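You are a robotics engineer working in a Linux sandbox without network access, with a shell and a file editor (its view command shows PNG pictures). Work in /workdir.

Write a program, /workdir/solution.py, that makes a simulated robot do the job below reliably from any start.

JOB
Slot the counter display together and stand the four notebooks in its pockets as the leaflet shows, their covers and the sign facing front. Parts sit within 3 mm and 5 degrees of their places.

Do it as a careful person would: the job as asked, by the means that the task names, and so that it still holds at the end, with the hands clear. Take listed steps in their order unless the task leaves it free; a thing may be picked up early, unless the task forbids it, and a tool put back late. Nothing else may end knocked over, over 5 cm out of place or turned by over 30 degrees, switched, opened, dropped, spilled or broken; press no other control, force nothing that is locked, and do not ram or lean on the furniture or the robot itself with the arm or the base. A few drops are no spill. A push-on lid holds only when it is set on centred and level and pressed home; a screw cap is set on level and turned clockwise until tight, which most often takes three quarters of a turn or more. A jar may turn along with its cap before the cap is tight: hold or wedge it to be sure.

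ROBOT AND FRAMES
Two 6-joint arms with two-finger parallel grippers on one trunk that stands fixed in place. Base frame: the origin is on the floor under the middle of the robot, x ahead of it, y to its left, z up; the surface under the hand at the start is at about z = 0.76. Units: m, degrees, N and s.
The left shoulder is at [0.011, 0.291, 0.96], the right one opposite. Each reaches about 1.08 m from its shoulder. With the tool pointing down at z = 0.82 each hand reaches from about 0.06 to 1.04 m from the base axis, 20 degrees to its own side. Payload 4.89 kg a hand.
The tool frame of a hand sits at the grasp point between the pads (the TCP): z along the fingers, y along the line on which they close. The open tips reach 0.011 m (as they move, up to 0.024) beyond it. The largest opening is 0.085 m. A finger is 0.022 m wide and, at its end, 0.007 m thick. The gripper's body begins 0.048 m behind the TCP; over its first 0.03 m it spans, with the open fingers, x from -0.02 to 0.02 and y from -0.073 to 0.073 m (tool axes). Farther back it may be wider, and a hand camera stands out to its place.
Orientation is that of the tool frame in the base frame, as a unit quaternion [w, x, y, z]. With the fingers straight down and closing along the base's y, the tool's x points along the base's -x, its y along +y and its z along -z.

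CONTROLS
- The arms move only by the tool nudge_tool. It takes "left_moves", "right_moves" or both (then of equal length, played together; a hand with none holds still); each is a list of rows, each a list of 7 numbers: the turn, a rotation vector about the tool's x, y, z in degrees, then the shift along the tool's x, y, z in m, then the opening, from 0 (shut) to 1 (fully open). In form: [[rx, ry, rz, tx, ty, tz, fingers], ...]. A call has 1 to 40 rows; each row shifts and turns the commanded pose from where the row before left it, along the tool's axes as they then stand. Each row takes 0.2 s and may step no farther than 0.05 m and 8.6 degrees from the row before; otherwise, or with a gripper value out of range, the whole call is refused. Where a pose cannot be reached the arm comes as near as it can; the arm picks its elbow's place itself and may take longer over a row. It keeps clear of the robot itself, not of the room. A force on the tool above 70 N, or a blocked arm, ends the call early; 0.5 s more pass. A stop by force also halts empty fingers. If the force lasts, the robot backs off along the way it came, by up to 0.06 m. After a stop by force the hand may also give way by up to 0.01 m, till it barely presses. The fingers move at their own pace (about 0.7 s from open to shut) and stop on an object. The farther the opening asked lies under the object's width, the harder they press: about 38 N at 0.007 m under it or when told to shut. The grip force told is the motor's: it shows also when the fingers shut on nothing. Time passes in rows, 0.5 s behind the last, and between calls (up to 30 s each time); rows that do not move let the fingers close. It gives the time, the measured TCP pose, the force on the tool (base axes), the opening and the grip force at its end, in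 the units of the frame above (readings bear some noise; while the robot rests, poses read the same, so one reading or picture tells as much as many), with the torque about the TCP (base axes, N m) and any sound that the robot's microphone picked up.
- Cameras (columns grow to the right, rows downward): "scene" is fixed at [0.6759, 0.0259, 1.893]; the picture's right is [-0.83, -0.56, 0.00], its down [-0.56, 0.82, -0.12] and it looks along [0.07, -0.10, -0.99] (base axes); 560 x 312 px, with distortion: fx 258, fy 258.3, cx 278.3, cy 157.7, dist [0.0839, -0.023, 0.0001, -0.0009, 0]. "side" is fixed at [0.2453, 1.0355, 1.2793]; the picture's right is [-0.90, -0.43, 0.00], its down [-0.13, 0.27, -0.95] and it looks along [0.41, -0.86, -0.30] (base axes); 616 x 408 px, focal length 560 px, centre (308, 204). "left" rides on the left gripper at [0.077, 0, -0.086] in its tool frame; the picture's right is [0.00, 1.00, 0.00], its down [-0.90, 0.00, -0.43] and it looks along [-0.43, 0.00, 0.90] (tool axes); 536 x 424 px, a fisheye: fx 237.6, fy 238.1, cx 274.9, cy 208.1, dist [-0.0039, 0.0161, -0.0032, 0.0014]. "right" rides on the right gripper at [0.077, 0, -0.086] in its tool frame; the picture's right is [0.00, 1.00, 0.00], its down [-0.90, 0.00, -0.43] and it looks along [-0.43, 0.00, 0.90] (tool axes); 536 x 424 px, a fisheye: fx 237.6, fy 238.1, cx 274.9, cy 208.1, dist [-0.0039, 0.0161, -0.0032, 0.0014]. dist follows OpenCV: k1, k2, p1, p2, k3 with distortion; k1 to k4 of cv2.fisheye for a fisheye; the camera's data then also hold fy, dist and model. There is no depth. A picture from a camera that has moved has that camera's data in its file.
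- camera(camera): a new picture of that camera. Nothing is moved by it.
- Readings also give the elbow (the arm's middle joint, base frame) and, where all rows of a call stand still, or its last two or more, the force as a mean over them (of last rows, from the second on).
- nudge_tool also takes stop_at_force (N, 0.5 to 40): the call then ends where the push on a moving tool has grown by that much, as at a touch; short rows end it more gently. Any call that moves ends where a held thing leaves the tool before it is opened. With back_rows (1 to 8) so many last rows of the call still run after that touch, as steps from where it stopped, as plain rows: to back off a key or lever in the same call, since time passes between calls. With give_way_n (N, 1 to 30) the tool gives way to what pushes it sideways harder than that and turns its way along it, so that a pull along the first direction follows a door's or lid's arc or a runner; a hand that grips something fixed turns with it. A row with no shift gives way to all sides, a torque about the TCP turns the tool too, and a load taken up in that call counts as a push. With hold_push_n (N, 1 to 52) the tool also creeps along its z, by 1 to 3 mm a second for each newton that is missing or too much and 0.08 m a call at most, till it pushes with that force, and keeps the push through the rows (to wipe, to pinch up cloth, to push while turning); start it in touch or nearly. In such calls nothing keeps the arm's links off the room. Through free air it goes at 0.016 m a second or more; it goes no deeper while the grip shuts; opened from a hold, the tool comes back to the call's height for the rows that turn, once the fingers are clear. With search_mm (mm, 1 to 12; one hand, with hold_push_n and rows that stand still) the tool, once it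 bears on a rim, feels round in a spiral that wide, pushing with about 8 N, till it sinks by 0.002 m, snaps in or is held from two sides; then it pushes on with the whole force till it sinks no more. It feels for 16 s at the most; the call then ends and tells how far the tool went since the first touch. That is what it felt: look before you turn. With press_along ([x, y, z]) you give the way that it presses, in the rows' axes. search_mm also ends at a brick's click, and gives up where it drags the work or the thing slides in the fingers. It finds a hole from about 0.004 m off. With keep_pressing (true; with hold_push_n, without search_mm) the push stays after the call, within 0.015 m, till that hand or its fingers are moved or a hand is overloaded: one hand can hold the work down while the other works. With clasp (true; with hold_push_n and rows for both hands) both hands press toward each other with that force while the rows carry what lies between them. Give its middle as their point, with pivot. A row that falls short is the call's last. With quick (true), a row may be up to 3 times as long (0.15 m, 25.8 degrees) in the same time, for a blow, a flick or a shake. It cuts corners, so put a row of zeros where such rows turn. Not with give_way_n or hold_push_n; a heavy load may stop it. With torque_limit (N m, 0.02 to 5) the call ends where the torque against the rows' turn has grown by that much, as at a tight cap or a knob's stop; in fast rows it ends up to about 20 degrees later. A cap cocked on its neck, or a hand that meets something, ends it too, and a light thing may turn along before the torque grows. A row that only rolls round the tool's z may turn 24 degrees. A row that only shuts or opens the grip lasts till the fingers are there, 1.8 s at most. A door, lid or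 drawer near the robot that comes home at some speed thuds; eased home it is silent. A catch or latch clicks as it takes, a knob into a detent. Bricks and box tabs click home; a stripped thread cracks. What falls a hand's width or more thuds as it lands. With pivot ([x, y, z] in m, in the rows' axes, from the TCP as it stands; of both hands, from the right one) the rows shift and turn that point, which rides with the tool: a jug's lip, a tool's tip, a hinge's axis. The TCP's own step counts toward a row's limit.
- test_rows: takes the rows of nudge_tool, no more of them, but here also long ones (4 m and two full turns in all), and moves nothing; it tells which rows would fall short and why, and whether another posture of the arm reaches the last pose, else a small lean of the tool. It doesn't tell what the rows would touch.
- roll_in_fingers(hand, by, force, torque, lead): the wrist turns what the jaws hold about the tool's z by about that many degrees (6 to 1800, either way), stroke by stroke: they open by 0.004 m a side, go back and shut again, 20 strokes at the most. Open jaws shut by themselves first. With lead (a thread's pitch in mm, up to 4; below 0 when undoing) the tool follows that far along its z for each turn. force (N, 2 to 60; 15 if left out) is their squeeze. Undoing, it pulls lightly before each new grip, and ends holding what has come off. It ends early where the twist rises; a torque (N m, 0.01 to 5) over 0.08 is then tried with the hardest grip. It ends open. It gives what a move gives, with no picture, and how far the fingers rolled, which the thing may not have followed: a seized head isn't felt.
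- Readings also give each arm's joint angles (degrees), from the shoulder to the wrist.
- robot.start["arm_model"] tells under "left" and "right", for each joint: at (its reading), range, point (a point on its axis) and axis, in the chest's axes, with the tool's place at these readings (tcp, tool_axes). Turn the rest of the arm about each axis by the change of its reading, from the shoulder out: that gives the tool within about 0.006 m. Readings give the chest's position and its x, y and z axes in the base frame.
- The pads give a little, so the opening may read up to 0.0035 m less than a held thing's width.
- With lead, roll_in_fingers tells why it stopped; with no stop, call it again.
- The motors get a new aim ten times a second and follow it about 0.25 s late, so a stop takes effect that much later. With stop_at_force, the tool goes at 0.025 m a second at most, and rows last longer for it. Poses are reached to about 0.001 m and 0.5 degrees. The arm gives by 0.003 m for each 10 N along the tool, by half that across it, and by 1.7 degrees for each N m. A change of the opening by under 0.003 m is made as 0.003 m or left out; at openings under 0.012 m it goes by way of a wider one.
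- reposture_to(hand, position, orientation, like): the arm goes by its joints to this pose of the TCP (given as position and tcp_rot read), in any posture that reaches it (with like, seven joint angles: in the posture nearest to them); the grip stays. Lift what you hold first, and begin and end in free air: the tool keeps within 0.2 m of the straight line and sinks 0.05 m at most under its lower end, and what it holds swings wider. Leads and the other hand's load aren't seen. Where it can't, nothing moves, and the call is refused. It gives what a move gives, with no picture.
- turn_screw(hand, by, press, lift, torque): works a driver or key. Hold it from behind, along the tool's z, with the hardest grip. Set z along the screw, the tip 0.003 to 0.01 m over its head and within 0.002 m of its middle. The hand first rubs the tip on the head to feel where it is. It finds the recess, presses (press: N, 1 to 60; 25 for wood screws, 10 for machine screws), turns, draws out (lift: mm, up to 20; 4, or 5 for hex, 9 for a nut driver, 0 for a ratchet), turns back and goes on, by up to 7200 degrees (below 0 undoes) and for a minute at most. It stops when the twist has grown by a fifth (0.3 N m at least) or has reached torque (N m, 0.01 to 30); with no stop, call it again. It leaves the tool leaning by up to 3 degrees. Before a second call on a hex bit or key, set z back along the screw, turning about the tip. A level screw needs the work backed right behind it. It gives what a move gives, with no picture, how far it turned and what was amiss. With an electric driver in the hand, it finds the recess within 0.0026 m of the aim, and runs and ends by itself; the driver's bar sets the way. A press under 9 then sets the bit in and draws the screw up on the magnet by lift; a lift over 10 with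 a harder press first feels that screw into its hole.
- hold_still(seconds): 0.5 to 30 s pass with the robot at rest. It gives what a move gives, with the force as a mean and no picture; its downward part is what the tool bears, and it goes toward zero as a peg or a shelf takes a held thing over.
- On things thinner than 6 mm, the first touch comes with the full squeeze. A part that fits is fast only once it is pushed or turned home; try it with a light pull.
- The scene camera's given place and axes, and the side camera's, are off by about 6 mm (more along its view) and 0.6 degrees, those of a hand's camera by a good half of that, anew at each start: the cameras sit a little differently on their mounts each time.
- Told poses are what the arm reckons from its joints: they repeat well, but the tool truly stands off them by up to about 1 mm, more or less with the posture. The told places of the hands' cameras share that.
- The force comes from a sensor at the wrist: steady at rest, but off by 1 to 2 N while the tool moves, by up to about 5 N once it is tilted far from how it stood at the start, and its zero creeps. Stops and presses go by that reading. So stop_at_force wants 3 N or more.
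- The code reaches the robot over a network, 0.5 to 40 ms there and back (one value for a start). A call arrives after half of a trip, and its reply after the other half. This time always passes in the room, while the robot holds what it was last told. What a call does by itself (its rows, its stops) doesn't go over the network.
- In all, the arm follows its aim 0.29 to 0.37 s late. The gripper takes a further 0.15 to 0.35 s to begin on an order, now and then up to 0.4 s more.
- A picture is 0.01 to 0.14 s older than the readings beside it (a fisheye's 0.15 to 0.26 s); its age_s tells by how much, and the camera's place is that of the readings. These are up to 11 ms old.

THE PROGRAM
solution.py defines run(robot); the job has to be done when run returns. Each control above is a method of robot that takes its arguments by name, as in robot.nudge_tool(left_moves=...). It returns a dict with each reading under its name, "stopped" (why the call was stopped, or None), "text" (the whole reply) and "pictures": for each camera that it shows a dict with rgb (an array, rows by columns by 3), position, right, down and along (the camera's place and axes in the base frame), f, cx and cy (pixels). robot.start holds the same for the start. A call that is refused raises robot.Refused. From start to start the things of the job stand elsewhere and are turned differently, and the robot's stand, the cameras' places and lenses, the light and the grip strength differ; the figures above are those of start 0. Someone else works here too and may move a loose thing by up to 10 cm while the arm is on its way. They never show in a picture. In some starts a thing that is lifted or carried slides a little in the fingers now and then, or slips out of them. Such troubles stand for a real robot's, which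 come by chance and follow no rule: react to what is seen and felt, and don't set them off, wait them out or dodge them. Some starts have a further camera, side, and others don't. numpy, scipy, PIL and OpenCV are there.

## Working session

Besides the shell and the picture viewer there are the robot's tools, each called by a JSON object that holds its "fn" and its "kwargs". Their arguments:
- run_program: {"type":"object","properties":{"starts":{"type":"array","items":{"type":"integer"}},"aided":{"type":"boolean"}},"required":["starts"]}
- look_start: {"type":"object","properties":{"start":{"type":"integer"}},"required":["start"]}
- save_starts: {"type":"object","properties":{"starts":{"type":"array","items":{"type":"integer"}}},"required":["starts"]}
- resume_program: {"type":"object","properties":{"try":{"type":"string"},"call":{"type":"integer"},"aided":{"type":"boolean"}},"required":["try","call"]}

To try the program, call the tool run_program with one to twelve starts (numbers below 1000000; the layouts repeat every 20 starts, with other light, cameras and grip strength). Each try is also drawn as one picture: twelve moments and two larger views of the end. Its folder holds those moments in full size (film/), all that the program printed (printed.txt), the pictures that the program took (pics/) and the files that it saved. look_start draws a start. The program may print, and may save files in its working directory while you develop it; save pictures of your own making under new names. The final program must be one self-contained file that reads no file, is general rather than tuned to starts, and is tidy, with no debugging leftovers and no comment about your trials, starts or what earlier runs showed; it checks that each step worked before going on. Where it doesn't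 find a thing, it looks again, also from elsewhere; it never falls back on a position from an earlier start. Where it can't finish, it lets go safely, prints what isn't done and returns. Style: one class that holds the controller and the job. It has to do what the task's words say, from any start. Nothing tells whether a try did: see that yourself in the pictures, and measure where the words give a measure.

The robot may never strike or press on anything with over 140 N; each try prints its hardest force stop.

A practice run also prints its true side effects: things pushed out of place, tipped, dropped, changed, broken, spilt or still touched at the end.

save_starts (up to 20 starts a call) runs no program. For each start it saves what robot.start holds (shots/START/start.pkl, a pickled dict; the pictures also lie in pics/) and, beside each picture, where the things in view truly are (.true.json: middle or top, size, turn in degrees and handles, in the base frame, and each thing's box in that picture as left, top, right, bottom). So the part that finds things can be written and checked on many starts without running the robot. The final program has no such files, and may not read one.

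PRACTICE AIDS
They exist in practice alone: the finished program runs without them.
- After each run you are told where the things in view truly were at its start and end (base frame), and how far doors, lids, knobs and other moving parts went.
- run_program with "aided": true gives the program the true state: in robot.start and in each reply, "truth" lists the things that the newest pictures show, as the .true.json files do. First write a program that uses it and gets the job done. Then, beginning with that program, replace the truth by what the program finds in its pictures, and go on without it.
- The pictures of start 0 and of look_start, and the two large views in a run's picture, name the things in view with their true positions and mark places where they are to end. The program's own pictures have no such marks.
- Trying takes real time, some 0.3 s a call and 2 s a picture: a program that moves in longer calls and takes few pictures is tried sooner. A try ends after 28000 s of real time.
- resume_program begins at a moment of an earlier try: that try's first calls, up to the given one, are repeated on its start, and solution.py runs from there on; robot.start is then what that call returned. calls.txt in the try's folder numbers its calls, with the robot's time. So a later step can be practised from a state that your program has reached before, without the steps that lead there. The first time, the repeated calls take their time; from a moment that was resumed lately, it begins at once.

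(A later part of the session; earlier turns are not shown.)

```bash
cd /workdir && sed -n 400,814p src/e_job.py
```

```text
            if found:
                return
        raise NoWay(f"the {part.name} is lost")

    def take(self, part, plan):
        """Grip a part that is in no seat, after a close look at it."""
        self.come_before(part, plan)
        near = [hand for hand in HANDS if apart(self.aim[hand], PARKED[hand])[0] > 0.01]
        self.sight([self.look(hand) for hand in near], part)
        self.grip(part, plan)

    def arms_apart(self, ways, gaps, part):
        """The least distance between the arms, and from each to all but the part, on their ways."""
        room, balls = np.inf, {}
        for hand, tools in ways.items():
            joints, ease = solve_joints(self.arms[hand], tools)
            if ease.min() < 12:
                return -1.0
            balls[hand] = np.concatenate([placed(tools, gripper_balls(gaps[hand])),
                                          forward(self.arms[hand], joints)[1]], 1)
            room = min([room] + [body_clearance(balls[hand], body).min() for body in self.besides(part)])
        return min([room] + [ball_clearance(left, right) / 2 for left, right in zip(*balls.values())])

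    def strain(self, hand, way, part, gap=0.0):
        """How awkward it is for a hand to go through tool poses at a part; inf if it cannot."""
        joints, ease = solve_joints(self.arms[hand], way)
        room = self.clearances(hand, joints, gap, NOWHERE, part)[:, :-2].min() if ease.min() > 15 else 0
        if room < 4 * MM:
            return np.inf
        return max(0, 35 - ease.min()) / 25 + 0.03 * np.max(joints[:, 5] ** 2) + 30 * max(0, 0.02 - room)

    def tippings(self, part):
        """The ways in which a lying part is free to swing up about an edge that rests on the table.

        Each has the hinge (x across the part), the last pose, the path and the outward directions of the
        far edge, and the heights of a finger tip that goes down with the near edge to keep it on the table."""
        half, centre = (part.shape.high - part.shape.low) / 2, part.pose @ part.middle
        for spin in (0, 90, 180, 270):
            length, breadth = half[[0, 2]] if spin % 180 == 0 else half[[2, 0]]
            foot = centre @ turn("y", spin) @ turn("x", -90 * np.sign(centre[2, 1])) @ shift(-length, 0, -half[1])
            ends = carry(foot, [(0, breadth, 0), (0, -breadth, 0)])
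            if np.abs(ends[:, 2] - self.table).max() > 4 * MM or table_room(self.base, ends) < 0:
                continue
            hinge = shift(*foot[:2, 3], self.table) @ turn("z", np.arctan2(foot[1, 0], foot[0, 0]) / DEG)
            angles = np.linspace(np.arcsin(foot[2, 0]), TIPPED * DEG, ARC_STEPS)
            rising = np.array([hinge @ shift(part.thickness * np.sin(angle)) @ turn("y", -angle / DEG)
                               for angle in angles])
            poses = rising @ inverse(foot) @ part.pose
            balls = placed(poses[4::4], plate_balls(part.shape, MM))
            if min(body_clearance(balls, body).min() for body in self.besides(part)) > 0:
                path = [frame(point, hinge[:3, :3]) for point in (rising @ shift(2 * length, 0, 2 * MM))[:, :3, 3]]
                yield Record(hinge=hinge, shape=part.shape, pose=poses[-1], cost=2 * abs(length - 0.07),
                             path=np.array(path), outward=rising[:, :3, 0],
                             heights=np.maximum(0, part.thickness * np.cos(angles) - 3.5 * MM))

    def plan_tipping(self, part, seat):
        """How one hand can stop an edge of a lying part while the other raises it by the opposite one."""
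        plans, palm = [], gripper_balls(0.0)[gripper_balls(0.0)[:, 2] < -0.01]
        for tipping in self.tippings(part):
            stops, pushes = [], []
            places = np.array([tipping.hinge @ shift(z=height) for height in tipping.heights])
            for lean, tilt, yaw in lattice((12, 16, 20), around(40, 20), around(180, 45)[1:]):
                stop, push = (tip_poses(lean, tilt, yaw, toward) for toward in (1, -1))
                if stop is not None and body_clearance(placed(places[-1] @ stop[-1], palm), tipping) > 2 * MM:
                    stops.append((lean / 20 + abs(tilt) / 12 + (yaw % 180 > 0), places @ stop))
                if push is not None:
                    pushes.append((lean / 100 + abs(tilt) / 10 + 0.4 * np.sin(yaw * DEG) ** 4, tipping.path @ push))
            for hand in HANDS:
                stopping = [(cost + self.strain(hand, way[::16], part), way) for cost, way in stops]
                pushing = [(cost + self.strain(OTHER[hand], way[::8], part), way) for cost, way in pushes]
                plans += [Record(cost=tipping.cost + first + second, hand=hand, stop=stop, push=push, tipping=tipping)
                          for (first, stop), (second, push) in product(stopping, pushing) if first + second < np.inf]
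        tried = []
        for plan in sorted(plans, key=lambda plan: plan.cost):
            hand, pusher, tipped = plan.hand, OTHER[plan.hand], plan.tipping.pose
            if sum(plan.tipping is other.tipping and hand == other.hand for other in tried) > 1:
                continue
            if self.arms_apart({hand: plan.stop[::4], pusher: plan.push[::4]},
                               dict.fromkeys(HANDS, 0.0), part) < 5 * MM:
                continue
            tried.append(plan)

            def fits(_, grasp):
                ways = {hand: self.sweep(part, tipped, grasp, 0)[:4], pusher: plan.push[[-1] * 4]}
                return self.arms_apart(ways, {hand: part.faces.opening, pusher: 0.0}, part) > 4 * MM

            beside = placed(inverse(tipped), self.robot_balls(pusher, plan.push[-1], 0.0))
            plan.grip = self.plan_grasp(part, seat, tipped, hands=[hand], beside=beside, fits=fits)
            if plan.grip.hand:
                return plan
        return None

    def touch_down(self, hand, tool, clear):
        """Lower the shut fingers to a pose, or till they just clear the table where it is that near."""
        self.set_fingers(hand, 0.0)
        self.travel(hand, shift(z=0.025) @ tool, stop_at_force=12)
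        if self.line(hand, shift(z=7 * MM) @ tool, 0.004, 0, stop_at_force=4):
            raise RuntimeError(f"the {hand} hand touches something too early")
        touched = self.line(hand, shift(z=-5 * MM) @ tool, MM, stop_at_force=3)
        self.line(hand, shift(z=clear) @ self.aim[hand] if touched else tool)

    def tip_up(self, part, plan):
        """Raise a lying part onto an edge with both hands, and grip it with the one that stopped it."""
        hand, pusher, along = plan.hand, OTHER[plan.hand], plan.tipping.hinge[:3, 0]
        self.park(pusher)
        self.touch_down(hand, frame(-4 * MM * along) @ plan.stop[0], plan.tipping.heights[0])
        self.touch_down(pusher, frame(4 * MM * along) @ plan.push[0], MM)
        if not self.line(pusher, frame(-0.022 * along) @ self.aim[pusher], MM, stop_at_force=4):
            raise RuntimeError(f"the fingers pass the edge of the {part.name}")
        slid, set_off = (frame((self.tool(one) - way[0])[:3, 3])
                         for one, way in ((pusher, plan.push), (hand, plan.stop)))
        depth, rest, outward = 6 * MM, self.force(pusher), plan.tipping.outward
        for first, last in ((0, 0), (0, 12), (12, 22), (22, 32)):
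            steps = np.minimum(np.arange(first + 2, last + 5, 2), last)
            paths = {pusher: [frame(-depth * outward[step]) @ slid @ plan.push[step] for step in steps],
                     hand: list(set_off @ plan.stop[steps])}
            if self.send(paths):
                raise RuntimeError(f"the {part.name} does not swing up")
            self.aim.update({one: path[-1] for one, path in paths.items()})
            push = (self.force(pusher) - rest) @ outward[last]
            depth = max(4.5 * MM, depth + 0.3 * (9 - push) * MM)
        part.pose, part.play = shift(*slid[:2, 3]) @ plan.tipping.pose, FREE_PLAY
        if abs(plan.tipping.hinge[:3, 1] @ self.aim[hand][:3, 1]) > 0.98:
            self.set_fingers(hand, part.faces.opening)
        back = frame(2 * MM * UP - 0.012 * along) @ self.aim[hand]
        self.send({hand: [between(self.aim[hand], back, 0.5), back, back, shift(z=0.015) @ back]})
        self.take(part, plan.grip)
        self.line(pusher, shift(z=0.03) @ self.aim[pusher], 0.005)
        self.park(pusher)

    def escapes(self, part):
        """Shifts over the table to places with more room and in better reach of both hands, the best
        first; each with the first straight stretch of a free way there."""
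        steps = np.r_[[(0, 0, 0)], lattice(around(0.4, 0.01), around(0.4, 0.01), [0]) + (MM, 0, 0)]
        balls, room = placed(part.pose, plate_balls(part.shape, 0)), []
        for some in np.array_split(steps, 8):
            moved = balls + np.insert(some, 3, 0, 1)[:, None]
            room += list(np.min([body_clearance(moved, body, 0.1) for body in self.besides(part)]
                                + [table_room(self.base, moved[..., :3]) + 0.02], 0))
        free = np.r_[True, room[1:] > np.clip(room[0], 0, 4 * MM) - 1.5 * MM]
        steps, room, places = steps[free], np.array(room)[free], KDTree(steps[free])
        lengths, previous = dijkstra(places.sparse_distance_matrix(places, 0.015), indices=0,
                                     return_predecessors=True)
        reach = cdist(steps + (part.pose @ part.middle)[:3, 3], [arm.points[0] for arm in self.arms.values()])
        merits = room - 0.4 * np.maximum(0.8, reach.max(1)) - 0.05 * lengths
        merits -= merits[0]
        while np.isfinite(merits.max()):
            goal = corner = merits.argmax()
            while places.query(np.linspace(0, steps[corner], 80))[0].max() > 7.1 * MM:
                corner = previous[corner]
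            yield Record(whole=steps[goal], first=steps[corner], merit=merits[goal])
            merits[np.linalg.norm(steps - steps[goal], axis=1) < 0.03] = -np.inf

    def can_take(self, part, seat, step):
        """Whether a lying part could be taken up after a shift."""
        before, part.pose = part.pose, frame(step) @ part.pose
        found = self.choose_grasp(part, part.edges, [(part.pose, LIFT)]).hand or self.plan_tipping(part, seat)
        part.pose = before
        return bool(found)

    def finger_spots(self, part, heading):
        """Where finger tips can move a part along: on its highest spots, pressing, or behind its rim.

        Gives the spot, how far to press there, and a cost."""
        skin, centre = carry(part.pose, part.shape.skin[:, 0]), (part.pose @ part.middle)[:3, 3]
        top = skin[skin[:, 2] > skin[:, 2].max() - 1.5 * MM]
        for aside in lattice(around(0.03, 0.03), around(0.03, 0.03), [0]):
            spot = top[np.linalg.norm(top - centre - aside, axis=1).argmin()]
            yield spot, 4 * MM, 8 * np.linalg.norm(spot - centre)
        normals = part.shape.skin[:, 1] @ part.pose[:3, :3].T
        behind = (skin + 0.018 * unit(normals * (1, 1, 0)) - 8 * MM * UP)[normals @ heading < -0.75]
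        behind[:, 2] = np.maximum(behind[:, 2], self.table)
        behind = behind[body_clearance(np.insert(behind + 4 * MM * UP, 3, 0.013, 1)[:, None], part) > 0]
        for spot in behind[::1 + len(behind) // 12]:
            yield spot, -MM, 0.5 + 15 * abs((spot - centre) @ np.cross(UP, heading))

    def plan_drag(self, part, step, spots):
        """A hand and a tool pose whose shut fingers can move a part by a step from one of the spots; or None."""
        tools = [turn("y", -lean) @ turn("x", tilt) @ turn("z", yaw) @ DOWN @ shift(z=-finger_tip(0))
                 for lean, tilt, yaw in lattice((0, 15, 30), (0, -20, 20), around(90, 45))]
        tools = [shift(z=-carry(tool, TIP_CORNERS)[:, 2].min()) @ tool for tool in tools]
        best = Record(cost=np.inf)
        for spot, press, cost in spots:
            line = np.linspace(spot, spot + step, 8)
            tips = np.insert(line + 9 * MM * UP, 3, 9 * MM, 1)
            if min(body_clearance(tips, body) for body in self.besides(part)) < 4 * MM:
                continue
            for tool, hand in product(tools, HANDS):
                total = cost + np.arccos(-tool[2, 2])
                if total < best.cost:
                    total += self.strain(hand, np.array([frame(point) @ tool for point in line]), part)
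                if total < best.cost:
                    best = Record(cost=total, hand=hand, start=frame(spot) @ tool, step=step, press=press)
        return best if best.cost < np.inf else None

    def plan_slide(self, part, seat):
        """A drag toward where a lying part can be taken up, else to where it has more room; or None."""
        escapes = list(islice(self.escapes(part), 24)) if abs(part.pose[2, 1]) > 0.25 else []
        steps = chain((escape.first for escape in escapes if self.can_take(part, seat, escape.whole)),
                      (escape.first for escape in escapes if escape.merit > 5 * MM))
        plans = (self.plan_drag(part, step, self.finger_spots(part, unit(step))) for step in steps)
        return next(filter(None, plans), None)

    def drag(self, plan):
        """Move a part with the finger tips; they leave it slowly, so as not to flick it."""
        hand, shares = plan.hand, np.clip(np.linspace(-0.1, 1.1, 36), 0, 1)
        self.park(OTHER[hand])
        self.touch_down(hand, plan.start, 0.0)
        way = [frame(share * plan.step - plan.press * UP) @ self.aim[hand] for share in shares]
        self.send({hand: way}, stop_at_force=25 if plan.press > 0 else 6)
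        for rise, step in ((plan.press + 2 * MM, 0.25 * MM), (0.04, 0.005)):
            self.line(hand, shift(z=rise) @ self.aim[hand], step)

    def rests_in(self, part, seat):
        """Whether a part is in its place in a seat or, in a snug one, only needs pressing home."""
        distance, angle = apart(seat.on.pose @ seat.pose @ part.middle, part.pose @ part.middle)
        if seat is part.home and not seat.corners:
            return distance < 2.8 * MM and angle < 4.5
        limits = (4 * MM, 4 * MM, seat.mouth - 8 * MM) if seat.corners else (2.5 * MM, 3 * MM, 3 * MM)
        return np.all(self.offset(part, seat) < limits) and angle < 4

    def draw_out(self, hand, seat):
        """Lift a part that was taken up; one that brings more than its weight along is fast in the seat."""
        start = self.aim[hand]
        self.lift(hand, 0.02, stop_at_force=8)
        if (self.held[hand].unloaded - self.force(hand))[2] < HEAVIEST_PART:
            self.lift(hand, LIFT - 0.02, stop_at_force=8)
        else:
            self.line(hand, start, 0.002, stop_at_force=8)
            self.release(hand, seat)

    def retrieve(self, part, seat):
        """Find a stray part and take it up, unless it rests in the seat or where it came from."""
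        for _ in range(5):
            self.trace(part)
            for place in (seat, part.seat):
                if self.rests_in(part, place):
                    part.on, part.seat = place.on, place
                    return
            plan = self.plan_grasp(part, seat)
            if not plan.hand:
                plan = self.choose_grasp(part, part.edges, [(part.pose, LIFT)])
            if plan.hand:
                self.park(OTHER[plan.hand])
                self.take(part, plan)
            elif plan := self.plan_tipping(part, seat):
                self.tip_up(part, plan)
            elif plan := self.plan_slide(part, seat):
                self.drag(plan)
                part.pose = frame(plan.step) @ part.pose
                continue
            else:
                break
            return self.draw_out(plan.hand, seat)
        raise NoWay(f"the {part.name} cannot be taken up")

    def meeting(self, part, hold, giver, grasp):
        """A pose of a held part in free air at which the other hand reaches a grasp; or None."""
        taker, angles = OTHER[giver], lattice(around(150, 30), around(90, 22.5), around(90, 22.5))
        tools = to_pose(np.c_[0 * angles, Rotation.from_euler("ZYX", angles, degrees=True).as_rotvec()]) @ DOWN
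        poses = tools @ inverse(grasp)
        poses[:, :3, 3] += carry(self.base.pose, (-0.2, 0, 0.24)) - (poses @ part.middle)[:, :3, 3]
        costs = 0
        for hand, held in ((giver, inverse(hold.pose)), (taker, grasp)):
            joints, ease = solve_joints(self.arms[hand], poses @ held)
            costs = costs + np.where(ease > 20, np.maximum(0, 45 - ease) / 25 + 0.03 * joints[:, 5] ** 2, np.inf)
            costs += (poses @ held)[:, 2, 2] + np.maximum(0, SIDE[hand] * (poses @ held)[:, 1, 2])
        for index in np.argsort(costs)[:min(12, np.isfinite(costs).sum())]:
            giving, taking = (self.sweep(part, poses[index], held, 0)[[0, 2, 3]]
                              for held in (inverse(hold.pose), grasp))
            ways = {giver: giving[[0, 0, 0, 1, 2]], taker: taking[[2, 1, 0, 0, 0]]}
            gaps = {giver: round(min(FULL_GAP, hold.width + LEAST_ROOM), 3), taker: part.faces.opening}
            if self.arms_apart(ways, gaps, part) > 4 * MM:
                return poses[index]
        return None

    def plan_hand_over(self, giver, seat):
        """A grasp for the other hand that serves in the seat; else one that leaves the part's top free."""
        hold, place = self.held[giver], seat.on.pose @ seat.pose
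        part = hold.part
        beside = placed(inverse(hold.pose), gripper_balls(round(min(FULL_GAP, hold.width + LEAST_ROOM), 3)))

        def fits(_, grasp):
            return self.meeting(part, hold, giver, grasp) is not None

        for final, pose in ((True, place), (False, shift(-0.2, 0, 0.35) @ place @ turn("y", 180))):
            plan = self.choose_grasp(part, part.faces, [(pose, seat.hover)], [OTHER[giver]], beside, fits)
            if plan.hand:
                plan.final, plan.meeting = final, self.meeting(part, hold, giver, plan.grasp)
                return plan
        raise NoWay(f"the {part.name} cannot be passed on")

    def hand_over(self, giver, seat):
        """Pass the held part to the other hand."""
        hold, plan = self.held[giver], self.plan_hand_over(giver, seat)
        part, tool = hold.part, plan.meeting @ plan.grasp
        self.park(plan.hand)
        self.travel(giver, plan.meeting @ inverse(hold.pose))

        def cost(tools, outward, distances):
            return turned(tools, tool) + 4 * np.abs(distances - 0.25) - 3 * np.abs(outward @ part.pose[:3, 1])

        middle, part.play = (part.pose @ part.middle)[:3, 3], FREE_PLAY
        self.go_to_first(plan.hand, self.viewpoints(plan.hand, middle, cost, self.robot_balls(giver)))
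        views = [self.look(plan.hand), self.look(giver)]
        if not self.sight(views, part):
            self.poor_views.append(views[0])
            raise RuntimeError(f"the {part.name} does not show in the fingers")
        hold.pose = inverse(self.tool(giver)) @ part.pose
        self.take(part, plan)
        self.let_go(giver)
        self.park(giver)

    # ------------------------------------------------------------ the job

    def move(self, part, seat):
        """Take a part to a seat, from where the last attempt left it, and check that it stands there."""
        if not part.on and not self.holding():
            self.retrieve(part, seat)
        if part.on and part.seat is not seat:
            self.pick(part, seat)
        for _ in range(3):
            if self.holding() and not self.held[self.holding()].final:
                self.hand_over(self.holding(), seat)
        hand = self.holding() or "right"
        if self.held[hand]:
            self.insert(hand, seat)
            self.release(hand, seat)
            if not seat.corners and self.seated([self.look(hand), self.look(OTHER[hand])], part):
                return
        self.park(OTHER[hand])
        sits = self.press_home(part, hand) if seat.corners else not self.stand_up(hand, [part])
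        if not sits:
            part.on = None
            raise RuntimeError(f"the {part.name} does not sit right")

    def persist(self, step, *arguments):
        """Carry out a step, with further attempts if it fails."""
        self.poor_views = []
        for attempts_left in range(ATTEMPTS)[::-1]:
            try:
                return step(*arguments)
            except self.troubles as trouble:
                if not attempts_left:
                    raise
                print(f"{trouble}; trying again")

    def prepare(self):
        """Find all things; till the leaflet is found, the room close behind the base is kept clear."""
        overviews = self.survey()
        self.leaflet.pose = self.base.pose @ shift(0.12)
        self.bodies.append(self.leaflet)
        left, right = (self.persist(self.calibrate, hand) for hand in HANDS)
        for rack in self.racks:
            self.locate(overviews, rack)
        self.find(overviews + left[1:3] + right[1:3], self.leaflet, carry(self.base.pose, (0.2, 0, 0)))
        self.locate(left + right, self.leaflet)

    def press_again(self, panel):
        panel.done = self.press_home(panel)
        if not panel.done:
            self.seek("right", self.base)
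            raise RuntimeError(f"the {panel.name} does not sit right")

    def settle(self):
        """Press the panels home once more, since each that goes in may lift the others, and see
        that the notebooks still stand upright in their pockets."""
        for panel in self.panels[::-1]:
            self.persist(self.press_again, panel)
        for notebook in self.persist(self.stand_up, "right", self.notebooks):
            notebook.done = False

    def build(self):
        self.prepare()
        for part in self.parts:
            if part.done:
                continue
            detour = self.plan_detour(part)
            if detour.mover:
                self.persist(self.move, detour.mover, detour.seat)
            self.persist(self.move, part, part.home)
            part.done = True
        self.settle()

    def put_down(self, hand):
        """Set the held part back where it came from, else on whatever is under it."""
        part = self.held[hand].part
        try:
            self.insert(hand, part.seat)
        except self.troubles:
            self.line(hand, shift(z=self.table - part.pose[2, 3]) @ self.aim[hand], 0.003, stop_at_force=4)
        if self.held[hand]:
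            self.release(hand, part.seat)

    def withdraw(self):
        for hand in sorted(HANDS, key=lambda hand: not self.held[hand]):
            try:
                if self.held[hand]:
                    self.put_down(hand)
                self.park(hand)
            except self.troubles as trouble:
                print(trouble)

    def work(self):
        try:
            self.build()
        except self.troubles as trouble:
            print(f"Giving up: {trouble}.")
        self.withdraw()
        undone = [part.name for part in self.parts if not part.done]
        print("Not in place: " + ", ".join(undone) if undone else "The display is complete.")


def run(robot):
    DisplayBuilder(robot).work()
```

```bash
cd /workdir && cat src/c_vis.py
```

```text
# ---------------------------------------------------------------- pictures

def project(lens, points):
    """Pixels of points given in the axes of a fisheye camera."""
    radius = np.hypot(points[..., 0], points[..., 1]) + 1e-12
    angle = np.arctan2(radius, points[..., 2])
    square, k = angle * angle, lens["dist"]
    scale = angle * (1 + square * (k[0] + square * (k[1] + square * (k[2] + square * k[3])))) / radius
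    return np.stack([lens["f"] * points[..., 0] * scale + lens["cx"],
                     lens["fy"] * points[..., 1] * scale + lens["cy"]], -1)


def in_picture(lens, pixels):
    rows, columns = lens["rgb"].shape[:2]
    x, y = pixels[..., 0], pixels[..., 1]
    return ((x > 4) & (x < columns - 5) & (y > 4) & (y < rows - 5)
            & (np.hypot(x - lens["cx"], y - lens["cy"]) < 1.07 * lens["f"]))


def hidden(eye, points, bodies, balls):
    """Which points the bodies or the balls hide from the eye."""
    covered = np.zeros(len(points), bool)
    for body in bodies:
        local = inverse(body.pose)
        start = carry(local, eye)
        rays = carry(local, points) - start
        rays[np.abs(rays) < 1e-9] = 1e-9
        for block in body.shape.solids:
            near, far = (block.low + CELL - start) / rays, (block.high - CELL - start) / rays
            enter = np.maximum(np.minimum(near, far).max(1), 0)
            leave = np.minimum(np.maximum(near, far).min(1), 1)
            hit = np.nonzero(enter < leave)[0]
            if block.field is not None and len(hit):
                along = enter[hit, None] + (leave - enter)[hit, None] * np.linspace(0, 1, 24)
                depth = outline_distance(block, start[0] + along * rays[hit, :1],
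                                         start[2] + along * rays[hit, 2:])
                hit = hit[(depth < -1.5 * CELL).any(1)]
            covered[hit] = True
    centres, radii = balls[:, :3] - eye, balls[:, 3]
    square = np.sum(centres ** 2, 1) - radii ** 2
    centres, square = centres[square > 0], square[square > 0]
    free = np.nonzero(~covered)[0]
    lengths = np.linalg.norm(points[free] - eye, axis=1)
    along = unit(points[free] - eye) @ centres.T
    covered[free] = ((along > np.sqrt(square)) & (along < lengths[:, None])).any(1)
    return covered


# Hue (degrees) and saturation ranges after white balance.
TINTS = {"wood": (33, 15, 0.26, 0.68), "orange": (30, 14, 0.68, 1.1), "blue": (229, 20, 0.24, 1.1),
         "green": (126, 30, 0.24, 1.1), "purple": (317, 18, 0.32, 1.1), "red": (355, 14, 0.45, 1.1),
         "white": (0, 200, -0.1, 0.23)}
BINS = 8
GAMMA = 1.3


def warmth(balanced, pale):
    """How clearly each pixel is warmer than the pale pixels far around it, from 0 to 1."""
    red, green, blue = cv2.split(cv2.GaussianBlur(balanced, (0, 0), 1.3))
    level = np.clip(128 + 1000 * (red - blue) / (green + 0.01), 0, 255)
    neutral = 255 * (np.indices(pale[::8, ::8].shape).sum(0) % 2)
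    usual = cv2.medianBlur(np.where(pale[::8, ::8], level[::8, ::8], neutral).astype(np.uint8), 27)
    return np.clip((level - cv2.resize(np.clip(usual, 90, 145), level.shape[::-1]) - 13) / 20, 0, 1)


def tint_maps(rgb):
    """How well each pixel matches each of the kit's colours."""
    smooth = cv2.GaussianBlur(rgb.astype(np.float32), (0, 0), 0.6)
    _, saturation, value = cv2.split(cv2.cvtColor(smooth, cv2.COLOR_RGB2HSV))
    pale = (saturation < 0.25) & (value < 248)
    pale &= value >= 0.7 * np.percentile(value[pale], 95)
    white = np.median(smooth[pale], 0)
    hue, saturation, value = cv2.split(cv2.cvtColor(smooth / white, cv2.COLOR_RGB2HSV))
    maps = {}
    for name, (centre, width, least, most) in TINTS.items():
        off = np.abs((hue - centre + 180) % 360 - 180)
        floor = 0.35 if least < 0 else 0.12
        terms = ((width - off) / 6, (saturation - least) / 0.08, (most - saturation) / 0.08,
                 (value - floor) / 0.1)
        maps[name] = np.prod([np.clip(0.5 + term, 0, 1) for term in terms], 0)
    maps["cream"] = maps["white"] * warmth(smooth / white, maps["white"] > 0.8)
    maps["any"] = np.full_like(value, 0.5)
    return maps


def ridge_maps(rgb):
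    """Edge strength from 0 to 1 for each direction: sharp, and widened for coarse searches."""
    smooth = cv2.GaussianBlur(rgb.astype(np.float32), (0, 0), 0.7)
    gx, gy = (cv2.Sobel(smooth, cv2.CV_32F, *order) / 8 for order in ((1, 0), (0, 1)))
    total = np.sqrt(np.sum(gx * gx + gy * gy, 2)) + 1e-6
    sharp = []
    for angle in np.arange(BINS) * np.pi / BINS:
        across = np.linalg.norm(gx * np.float32(np.cos(angle)) + gy * np.float32(np.sin(angle)), axis=2)
        sharp.append(total ** 2 / (total ** 2 + 60) * (across / total) ** 6)
    wide = [cv2.GaussianBlur(cv2.dilate(layer, np.ones((3, 3))), (0, 0), 1.5) for layer in sharp]
    return np.stack(sharp), np.stack(wide)


def camera_pose(picture):
    u, _, v = np.linalg.svd(np.array([picture[key] for key in ("right", "down", "along")]).T)
    return frame(picture["position"], u @ v)


def make_view(picture, mount, balls):
    tints = tint_maps(picture["rgb"])
    stacks = [np.stack(list(tints.values())), *ridge_maps(picture["rgb"])]
    colours, *ridges = ((255 * stack + 0.5).astype(np.uint8) for stack in stacks)
    return Record(lens=picture, told=camera_pose(picture), mount=mount, slack=np.eye(4), balls=balls,
                  image=picture["rgb"].astype(np.float32), names=list(tints), tints=colours, ridges=ridges)


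def eye_of(view):
    return view.told @ view.mount.pose @ view.slack


def family(body, bodies):
    return [body] + [other for other in bodies if other.on is body]


def relocate(body, pose, bodies):
    """Put a body, with all that stands on it, at a pose."""
    change = pose @ inverse(body.pose)
    for member in family(body, bodies):
        member.pose = change @ member.pose


def seen_edges(view, body, bodies, limit=None):
    """Visible edge samples of a body: points, pixels, normals in the picture, and weights."""
    edges = body.shape.edges
    edges = edges[::1 + len(edges) // limit] if limit else edges
    eye = eye_of(view)
    points = carry(body.pose, edges[:, 0])
    way, first, second = (edges[:, i] @ body.pose[:3, :3].T for i in (1, 2, 3))
    toward = unit(eye[:3, 3] - points)
    facing = np.stack([np.sum(first * toward, 1), np.sum(second * toward, 1)])
    outline = facing.min(0) < 0
    pixels = project(view.lens, carry(inverse(eye), points))
    along = project(view.lens, carry(inverse(eye), points + MM * way)) - pixels
    length = np.linalg.norm(along, axis=1)
    distinct = facing[1] > -0.3 if body.shape.two_tone else outline | (facing.min(0) > 0.35)
    keep = (facing.max(0) > 0) & distinct & (length > 0.2) & in_picture(view.lens, pixels)
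    keep[keep] = ~hidden(eye[:3, 3], points[keep], bodies, view.balls)
    normals = unit(along)[:, ::-1] * (1, -1)
    weights = np.where(outline | body.shape.two_tone, 1.0, 0.5) * np.minimum(length, 1.5)
    return points[keep], pixels[keep], normals[keep], weights[keep]


def vagueness(view, body, bodies):
    """How uncertain a view would leave the place of a plate's foot within its plane (mm a pixel)."""
    points, pixels, normals, weights = seen_edges(view, body, bodies)
    steps = np.diag(spread(1, 1))[[0, 2, 4]]
    changes = inverse(eye_of(view)) @ body.pose @ to_pose(steps) @ inverse(body.pose)
    slopes = np.sum((project(view.lens, carry(changes, points)) - pixels) * normals, 2)
    return np.sqrt(np.trace(inverse((slopes * weights) @ slopes.T + 0.1 * np.eye(3))))


def seen_skin(view, body, bodies, limit):
    """Visible samples of a body's faces, with their colours and how squarely they show."""
    eye = eye_of(view)
    points = carry(body.pose, body.shape.skin[:, 0])
    normals = body.shape.skin[:, 1] @ body.pose[:3, :3].T
    facing = np.sum(normals * unit(eye[:3, 3] - points), 1)
    keep = np.nonzero((facing > 0.05) & ((points[:, 2] > TABLE + 3 * MM) | (normals[:, 2] > 0.7)))[0]
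    stride = max(1.0, len(keep) / limit)
    keep = np.random.default_rng(0).permutation(keep)[:limit]
    keep = keep[~hidden(eye[:3, 3], points[keep], bodies, view.balls)]
    keep = keep[in_picture(view.lens, project(view.lens, carry(inverse(eye), points[keep])))]
    return points[keep], body.shape.colours[keep], facing[keep] * stride


def look_up(view, maps, layers, points, changes):
    """Values of the maps, from 0 to 1, at points, for each change of their pose."""
    pixels = project(view.lens, carry(inverse(eye_of(view)) @ changes, points))
    column = np.clip(pixels[..., 0] + 0.5, 0, maps.shape[2] - 1).astype(int)
    row = np.clip(pixels[..., 1] + 0.5, 0, maps.shape[1] - 1).astype(int)
    return maps[layers, row, column] / 255


def agreement(views, members, bodies, changes, coarse=False):
    """How well colours and edges match, from 0 to 1, if the members are moved by each change."""
    sums = np.zeros((2, len(changes)))
    totals = np.full((2, 1), 1e-6)
    limit = (500 if coarse else 1600) // len(members)
    for view in views:
        for body in members:
            points, colours, weights = seen_skin(view, body, bodies, limit // 2)
            layers = np.array([view.names.index(colour) for colour in colours], int)
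            sums[0] += look_up(view, view.tints, layers, points, changes) @ weights
            totals[0] += weights.sum()
            points, _, normals, weights = seen_edges(view, body, bodies, limit)
            weights = weights * (1 + len(body.shape.edges) // limit)
            layers = np.round(np.arctan2(normals[:, 1], normals[:, 0]) / np.pi * BINS).astype(int)
            sums[1] += look_up(view, view.ridges[coarse], layers % BINS, points, changes) @ weights
            totals[1] += weights.sum()
    return sums / (totals + 10)


def search(views, body, bodies, steps, pivot=np.eye(4), coarse=False):
    """Move a body by the best of the steps (about a pivot in its frame); give the score."""
    centre = body.pose @ pivot
    changes = centre @ to_pose(steps) @ inverse(centre)
    scores = agreement(views, family(body, bodies), bodies, changes, coarse).mean(0)
    relocate(body, changes[scores.argmax()] @ body.pose, bodies)
    return scores.max()


def match_edges(view, body, bodies, reach):
    """Edge samples of a body with the places where the picture shows them."""
    points, pixels, normals, weights = seen_edges(view, body, bodies)
    if not len(points):
        return points, pixels, normals, weights, 0.0
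    offsets = around(reach + 1, 0.25)
    lines = pixels[:, None] + offsets[:, None] * normals[:, None]
    profile = 0
    for aside in (-1, 0, 1):
        where = (lines + aside * normals[:, None, ::-1] * (1, -1)).astype(np.float32)
        profile = profile + cv2.remap(view.image, where[..., 0], where[..., 1], cv2.INTER_CUBIC) / 3
    profile = 255 * (np.maximum(profile, 0) / 255) ** GAMMA
    slope = np.linalg.norm(profile[:, 4:] - profile[:, :-4], axis=2)
    offsets = offsets[2:-2]
    peaks = (slope[:, 1:-1] >= slope[:, :-2]) & (slope[:, 1:-1] > slope[:, 2:])
    merit = peaks * np.sqrt(slope[:, 1:-1]) * np.exp(-(offsets[1:-1] / reach) ** 2)
    best, rows = merit.argmax(1) + 1, np.arange(len(points))
    before, peak, after = (slope[rows, best + k] for k in (-1, 0, 1))
    found = offsets[best] + 0.125 * (before - after) / np.minimum(before - 2 * peak + after, -1e-6)
    strength = (merit.max(1) > 0) * peak ** 2 / (peak ** 2 + 100)
    return points, pixels + found[:, None] * normals, normals, weights * strength, weights.sum()


def refine(views, measured, bodies, free, reaches=(3, 2, 1.5, 1.5)):
    """Fit poses to the edges of the measured bodies.

    free lists (thing, spread, expected pose): a thing is a body (its pose is relative to what
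    it stands on), a view (its camera's slack) or a camera mount. Each measured body is given
    its support, the share of its visible edges that the pictures bear out."""
    column = {id(thing): 6 * i for i, (thing, _, _) in enumerate(free)}
    size = 6 * len(free)

    def rigid(gradient, points, pose):
        local, gradient = carry(inverse(pose), points), gradient @ pose[:3, :3]
        return np.hstack([gradient, np.cross(local, gradient)])

    def present(thing):
        if hasattr(thing, "slack"):
            return thing.slack
        return thing.pose if thing.on is None else inverse(thing.on.pose) @ thing.pose

    for reach in reaches:
        matches = []
        for view in views:
            for body in measured:
                points, *rest = match_edges(view, body, bodies, reach)
                matches.append((view, body, carry(inverse(body.pose), points), *rest))
        for _ in range(3):
            normal, pull = np.zeros((size, size)), np.zeros(size)
            tally = {id(body): np.zeros(2) for body in measured}
            for view, body, local, found, normals, weights, total in matches:
                eye, points = eye_of(view), carry(body.pose, local)
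                probes = carry(inverse(eye), points + 1e-5 * np.eye(4, 3, -1)[:, None])
                misses = np.sum((project(view.lens, probes) - found) * normals, 2)
                miss, gradient = misses[0], (misses[1:] - misses[0]).T / 1e-5
                jacobian = np.zeros((len(points), size))
                for thing, sign in ((body, 1), (body.on, 1), (view, -1), (view.mount, -1)):
                    if id(thing) in column:
                        at = column[id(thing)]
                        jacobian[:, at:at + 6] = sign * rigid(gradient, points,
                                                              thing.pose if sign > 0 else eye)
                trust = weights / (1 + (miss / (0.3 * reach)) ** 2)
                normal += jacobian.T @ (jacobian * trust[:, None])
                pull -= jacobian.T @ (miss * trust)
                tally[id(body)] += weights @ (np.abs(miss) < 0.8), total
            for thing, sigma, expected in free:
                at = slice(column[id(thing)], column[id(thing)] + 6)
                normal[at, at] += np.diag(1 / sigma ** 2)
                pull[at] -= to_step(inverse(expected) @ present(thing)) / sigma ** 2
            for (thing, _, _), step in zip(free, np.linalg.solve(normal, pull).reshape(-1, 6)):
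                if hasattr(thing, "slack"):
                    thing.slack = thing.slack @ to_pose(step)
                else:
                    relocate(thing, thing.pose @ to_pose(step), bodies)
    for body in measured:
        body.support = tally[id(body)][0] / (tally[id(body)][1] + 10)


FLAT_PLAY = spread((5, 1e-3, 5), (1e-3, 5, 1e-3))
FREE_PLAY = spread((5, 3, 5), (3, 5, 3))


def slides(aside, down, step, angle, angle_step):
    """Steps (mm, degrees) by which a held plate may have slid and turned in its plane."""
    return lattice(around(aside, step) * MM, [0], np.arange(-down, aside + 1, step) * MM,
                   [0], around(angle, angle_step) * DEG, [0])


def leans(angle):
    """Steps by which a standing plate may lean out of its plane."""
    return lattice([0], [0], [0], around(angle, 0.3) * DEG, [0], [0])


SLIDES = ([], [slides(8, 40, 2, 6, 2), slides(3, 3, 1, 2, 0.5)],
          [slides(16, 40, 4, 28, 2), slides(4, 4, 1, 2, 0.5)],
          [slides(12, 36, 6, 120, 3), slides(6, 6, 1.5, 3, 0.5)])


def jitter(chance, play, count):
    """Random steps, each along some of the six freedoms."""
    return chance.normal(0, play, (count, 6)) * (chance.random((count, 6)) < 0.6)


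def table_room(base, points):
    """How far a set of points, or each of a stack, is inside the working space round the base."""
    x, y, _ = np.moveaxis(carry(inverse(base.pose), points), -1, 0)
    return np.minimum(np.minimum(x + 0.42, 0.3 - x), 0.5 - np.abs(y)).min(-1)


def evidence(views, part, bodies, points):
    """How the views speak for (up to 1) or against a stray part at each point.

    Its colour tells little where a known body that has it as well lies behind the point,
    or the room beyond the working space."""
    alike = [Record(pose=body.pose, shape=Record(solids=[block])) for body in bodies
             for block in body.shape.solids if block.colour in (part.colour, "cream")]
    total, count = np.zeros(len(points)), np.zeros(len(points))
    for view in views:
        eye = eye_of(view)
        layer = view.names.index("cream" if part.colour == "white" else part.colour)
        tint = look_up(view, view.tints, layer, points, STILL)[0]
        seen = in_picture(view.lens, project(view.lens, carry(inverse(eye), points)))
        seen[seen] = ~hidden(eye[:3, 3], points[seen], bodies, view.balls)
        tinted = seen & (tint > 0.2)
        rays = points - eye[:3, 3]
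        ends = eye[:3, 3] + rays * (TABLE - eye[2, 3]) / np.minimum(rays[:, 2:], -MM)
        backed = table_room(part.home.on, ends[:, None]) < 0
        for aside in np.r_[np.eye(2), -np.eye(2)] @ eye[:3, :2].T * 3 * MM:
            backed[tinted] |= hidden(eye[:3, 3], 4 * (points[tinted] + aside) - 3 * eye[:3, 3], alike, NOWHERE)
        total += seen * (np.where(backed, 0.15, 1) * tint - (1 - tint))
        count += seen
    inside = np.min([body_clearance(np.insert(points, 3, 0, 1)[:, None], body) for body in bodies], 0) < -MM
    return np.where(inside, -1, total / np.maximum(count, 2.5))


def likely_poses(views, part, bodies, spot):
    """Distinct poses near a spot on the table in which a part fills what shows in its colour.

    Gives the pose and its play: for poses flat on the table, free ones, and those in the part's last plane."""
    step, size = 7 * MM, np.array([87, 87, 42])
    corner = spot + (-0.3, -0.3, part.thickness / 2 - step)
    cells = lattice(*map(np.arange, size))
    inner = np.all((cells > 0) & (cells < size - 1), 1)
    points = corner + step * cells
    volume = np.full(len(cells), -1.0)
    for some in np.array_split(np.nonzero(inner)[0], 40):
        volume[some] = evidence(views, part, bodies, points[some])
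    chance = np.random.default_rng(0)
    middle = part.middle[:3, 3]
    plate = chance.permutation(part.shape.skin[part.shape.skin[:, 1, 1] > 0.5, 0])[:120] * (1, 0, 1) - middle

    def rate(poses):
        index = np.clip(np.rint((carry(poses, plate) - corner) / step), 0, size - 1).astype(int)
        return volume.reshape(size)[tuple(np.moveaxis(index, -1, 0))].mean(1)

    def scattered(number, flat):
        odds = (np.maximum(volume, 0) ** 2 + 1e-12) * ((cells[:, 2] == 1) | (not flat))
        yaws, spins, slopes, faces = chance.uniform(-1, 1, (4, number))
        slopes = np.where(faces > 0, 1, -1) * (np.pi / 2 if flat else np.arcsin(np.abs(slopes) ** 0.5))
        turns = Rotation.from_euler("ZXY", np.c_[np.pi * yaws, slopes, np.pi * spins]).as_rotvec()
        return to_pose(np.c_[points[chance.choice(len(points), number, p=odds / odds.sum())], turns])

    def improved(poses, play, count):
        scores = rate(poses)
        for scale in np.geomspace(6, 0.5, 80):
            trials = poses @ to_pose(jitter(chance, scale * play, len(poses)))
            ratings = rate(trials)
            poses = np.where((ratings > scores)[:, None, None], trials, poses)
            best = np.argsort(-np.maximum(ratings, scores))[:int(0.97 * len(poses))]
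            poses, scores = poses[best], np.maximum(ratings, scores)[best]
        while len(poses) and count:
            yield poses[0] @ frame(-middle)
            distinct = np.linalg.norm(carry(poses, plate) - carry(poses[0], plate), axis=2).max(1) > 0.025
            poses, count = poses[distinct], count - 1

    yield from ((pose, FLAT_PLAY) for pose in improved(scattered(2000, True), FLAT_PLAY, 4))
    yield from ((pose, FREE_PLAY) for pose in improved(scattered(6000, False), FREE_PLAY, 8))
    rolled = part.pose @ part.middle @ to_pose(chance.uniform(-1, 1, (3000, 6)) * (0.3, 0, 0.3, 0, np.pi, 0))
    yield from ((pose, FREE_PLAY) for pose in improved(rolled, FLAT_PLAY, 3))


def outlined_poses(views, part, spot):
    """Distinct poses, flat on the table near a spot, in which the views show a part's outline."""
    step, size, border = 2 * MM, 300, 85
    line = step * (np.arange(size + 2 * border) - size / 2 - border)
    plane = spot + lattice(line, line, [part.thickness]).reshape(len(line), len(line), 3)
    pixels = [project(view.lens, carry(inverse(eye_of(view)), plane)).astype(np.float32) for view in views]
    ridges = np.median([ridge_maps(cv2.remap(view.image, where, None, cv2.INTER_LINEAR))[1]
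                        for view, where in zip(views, pixels)], 0)
    ridges -= [cv2.blur(layer, (21, 21)) for layer in ridges]
    outline, scores = part.shape.edges[part.shape.edges[:, 3, 1] > 0.5][::2], []
    poses = [turn("z", yaw) @ turn("x", 90) @ inverse(part.middle) for yaw in range(0, 360, 3)]
    for pose in poses:
        cells = np.rint(carry(pose, outline[:, 0]) / step).astype(int) + border
        ways = outline[:, 1] @ pose[:3, :3].T
        layers = np.round(np.arctan2(-ways[:, 1], ways[:, 0]) / np.pi * BINS).astype(int) % BINS
        scores.append(sum(ridges[layer, x:x + size, y:y + size] for layer, (x, y, _) in zip(layers, cells)))
    scores = np.array(scores)
    for _ in range(3):
        index, x, y = np.unravel_index(scores.argmax(), scores.shape)
        yield frame(plane[x + border, y + border] - part.thickness / 2 * UP) @ poses[index], FLAT_PLAY
        scores[:, max(0, x - 12):x + 12, max(0, y - 12):y + 12] = 0


def print_match(views, part, bodies):
    """How much more than a plain face the printed patches of a part differ from its colour."""
    total = 0.0
    for view in views:
        eye = eye_of(view)
        for patch in part.shape.prints:
            points = carry(part.pose, patch)
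            facing = np.sign(patch[0, 1]) * unit(eye[:3, 3] - points) @ part.pose[:3, 1]
            seen = (facing > 0.2) & in_picture(view.lens, project(view.lens, carry(inverse(eye), points)))
            seen &= ~hidden(eye[:3, 3], points, bodies, view.balls)
            tint = look_up(view, view.tints, view.names.index(part.colour), points, STILL)[0]
            total += np.mean(seen * facing * (0.85 - tint))
    return total / len(views)
```

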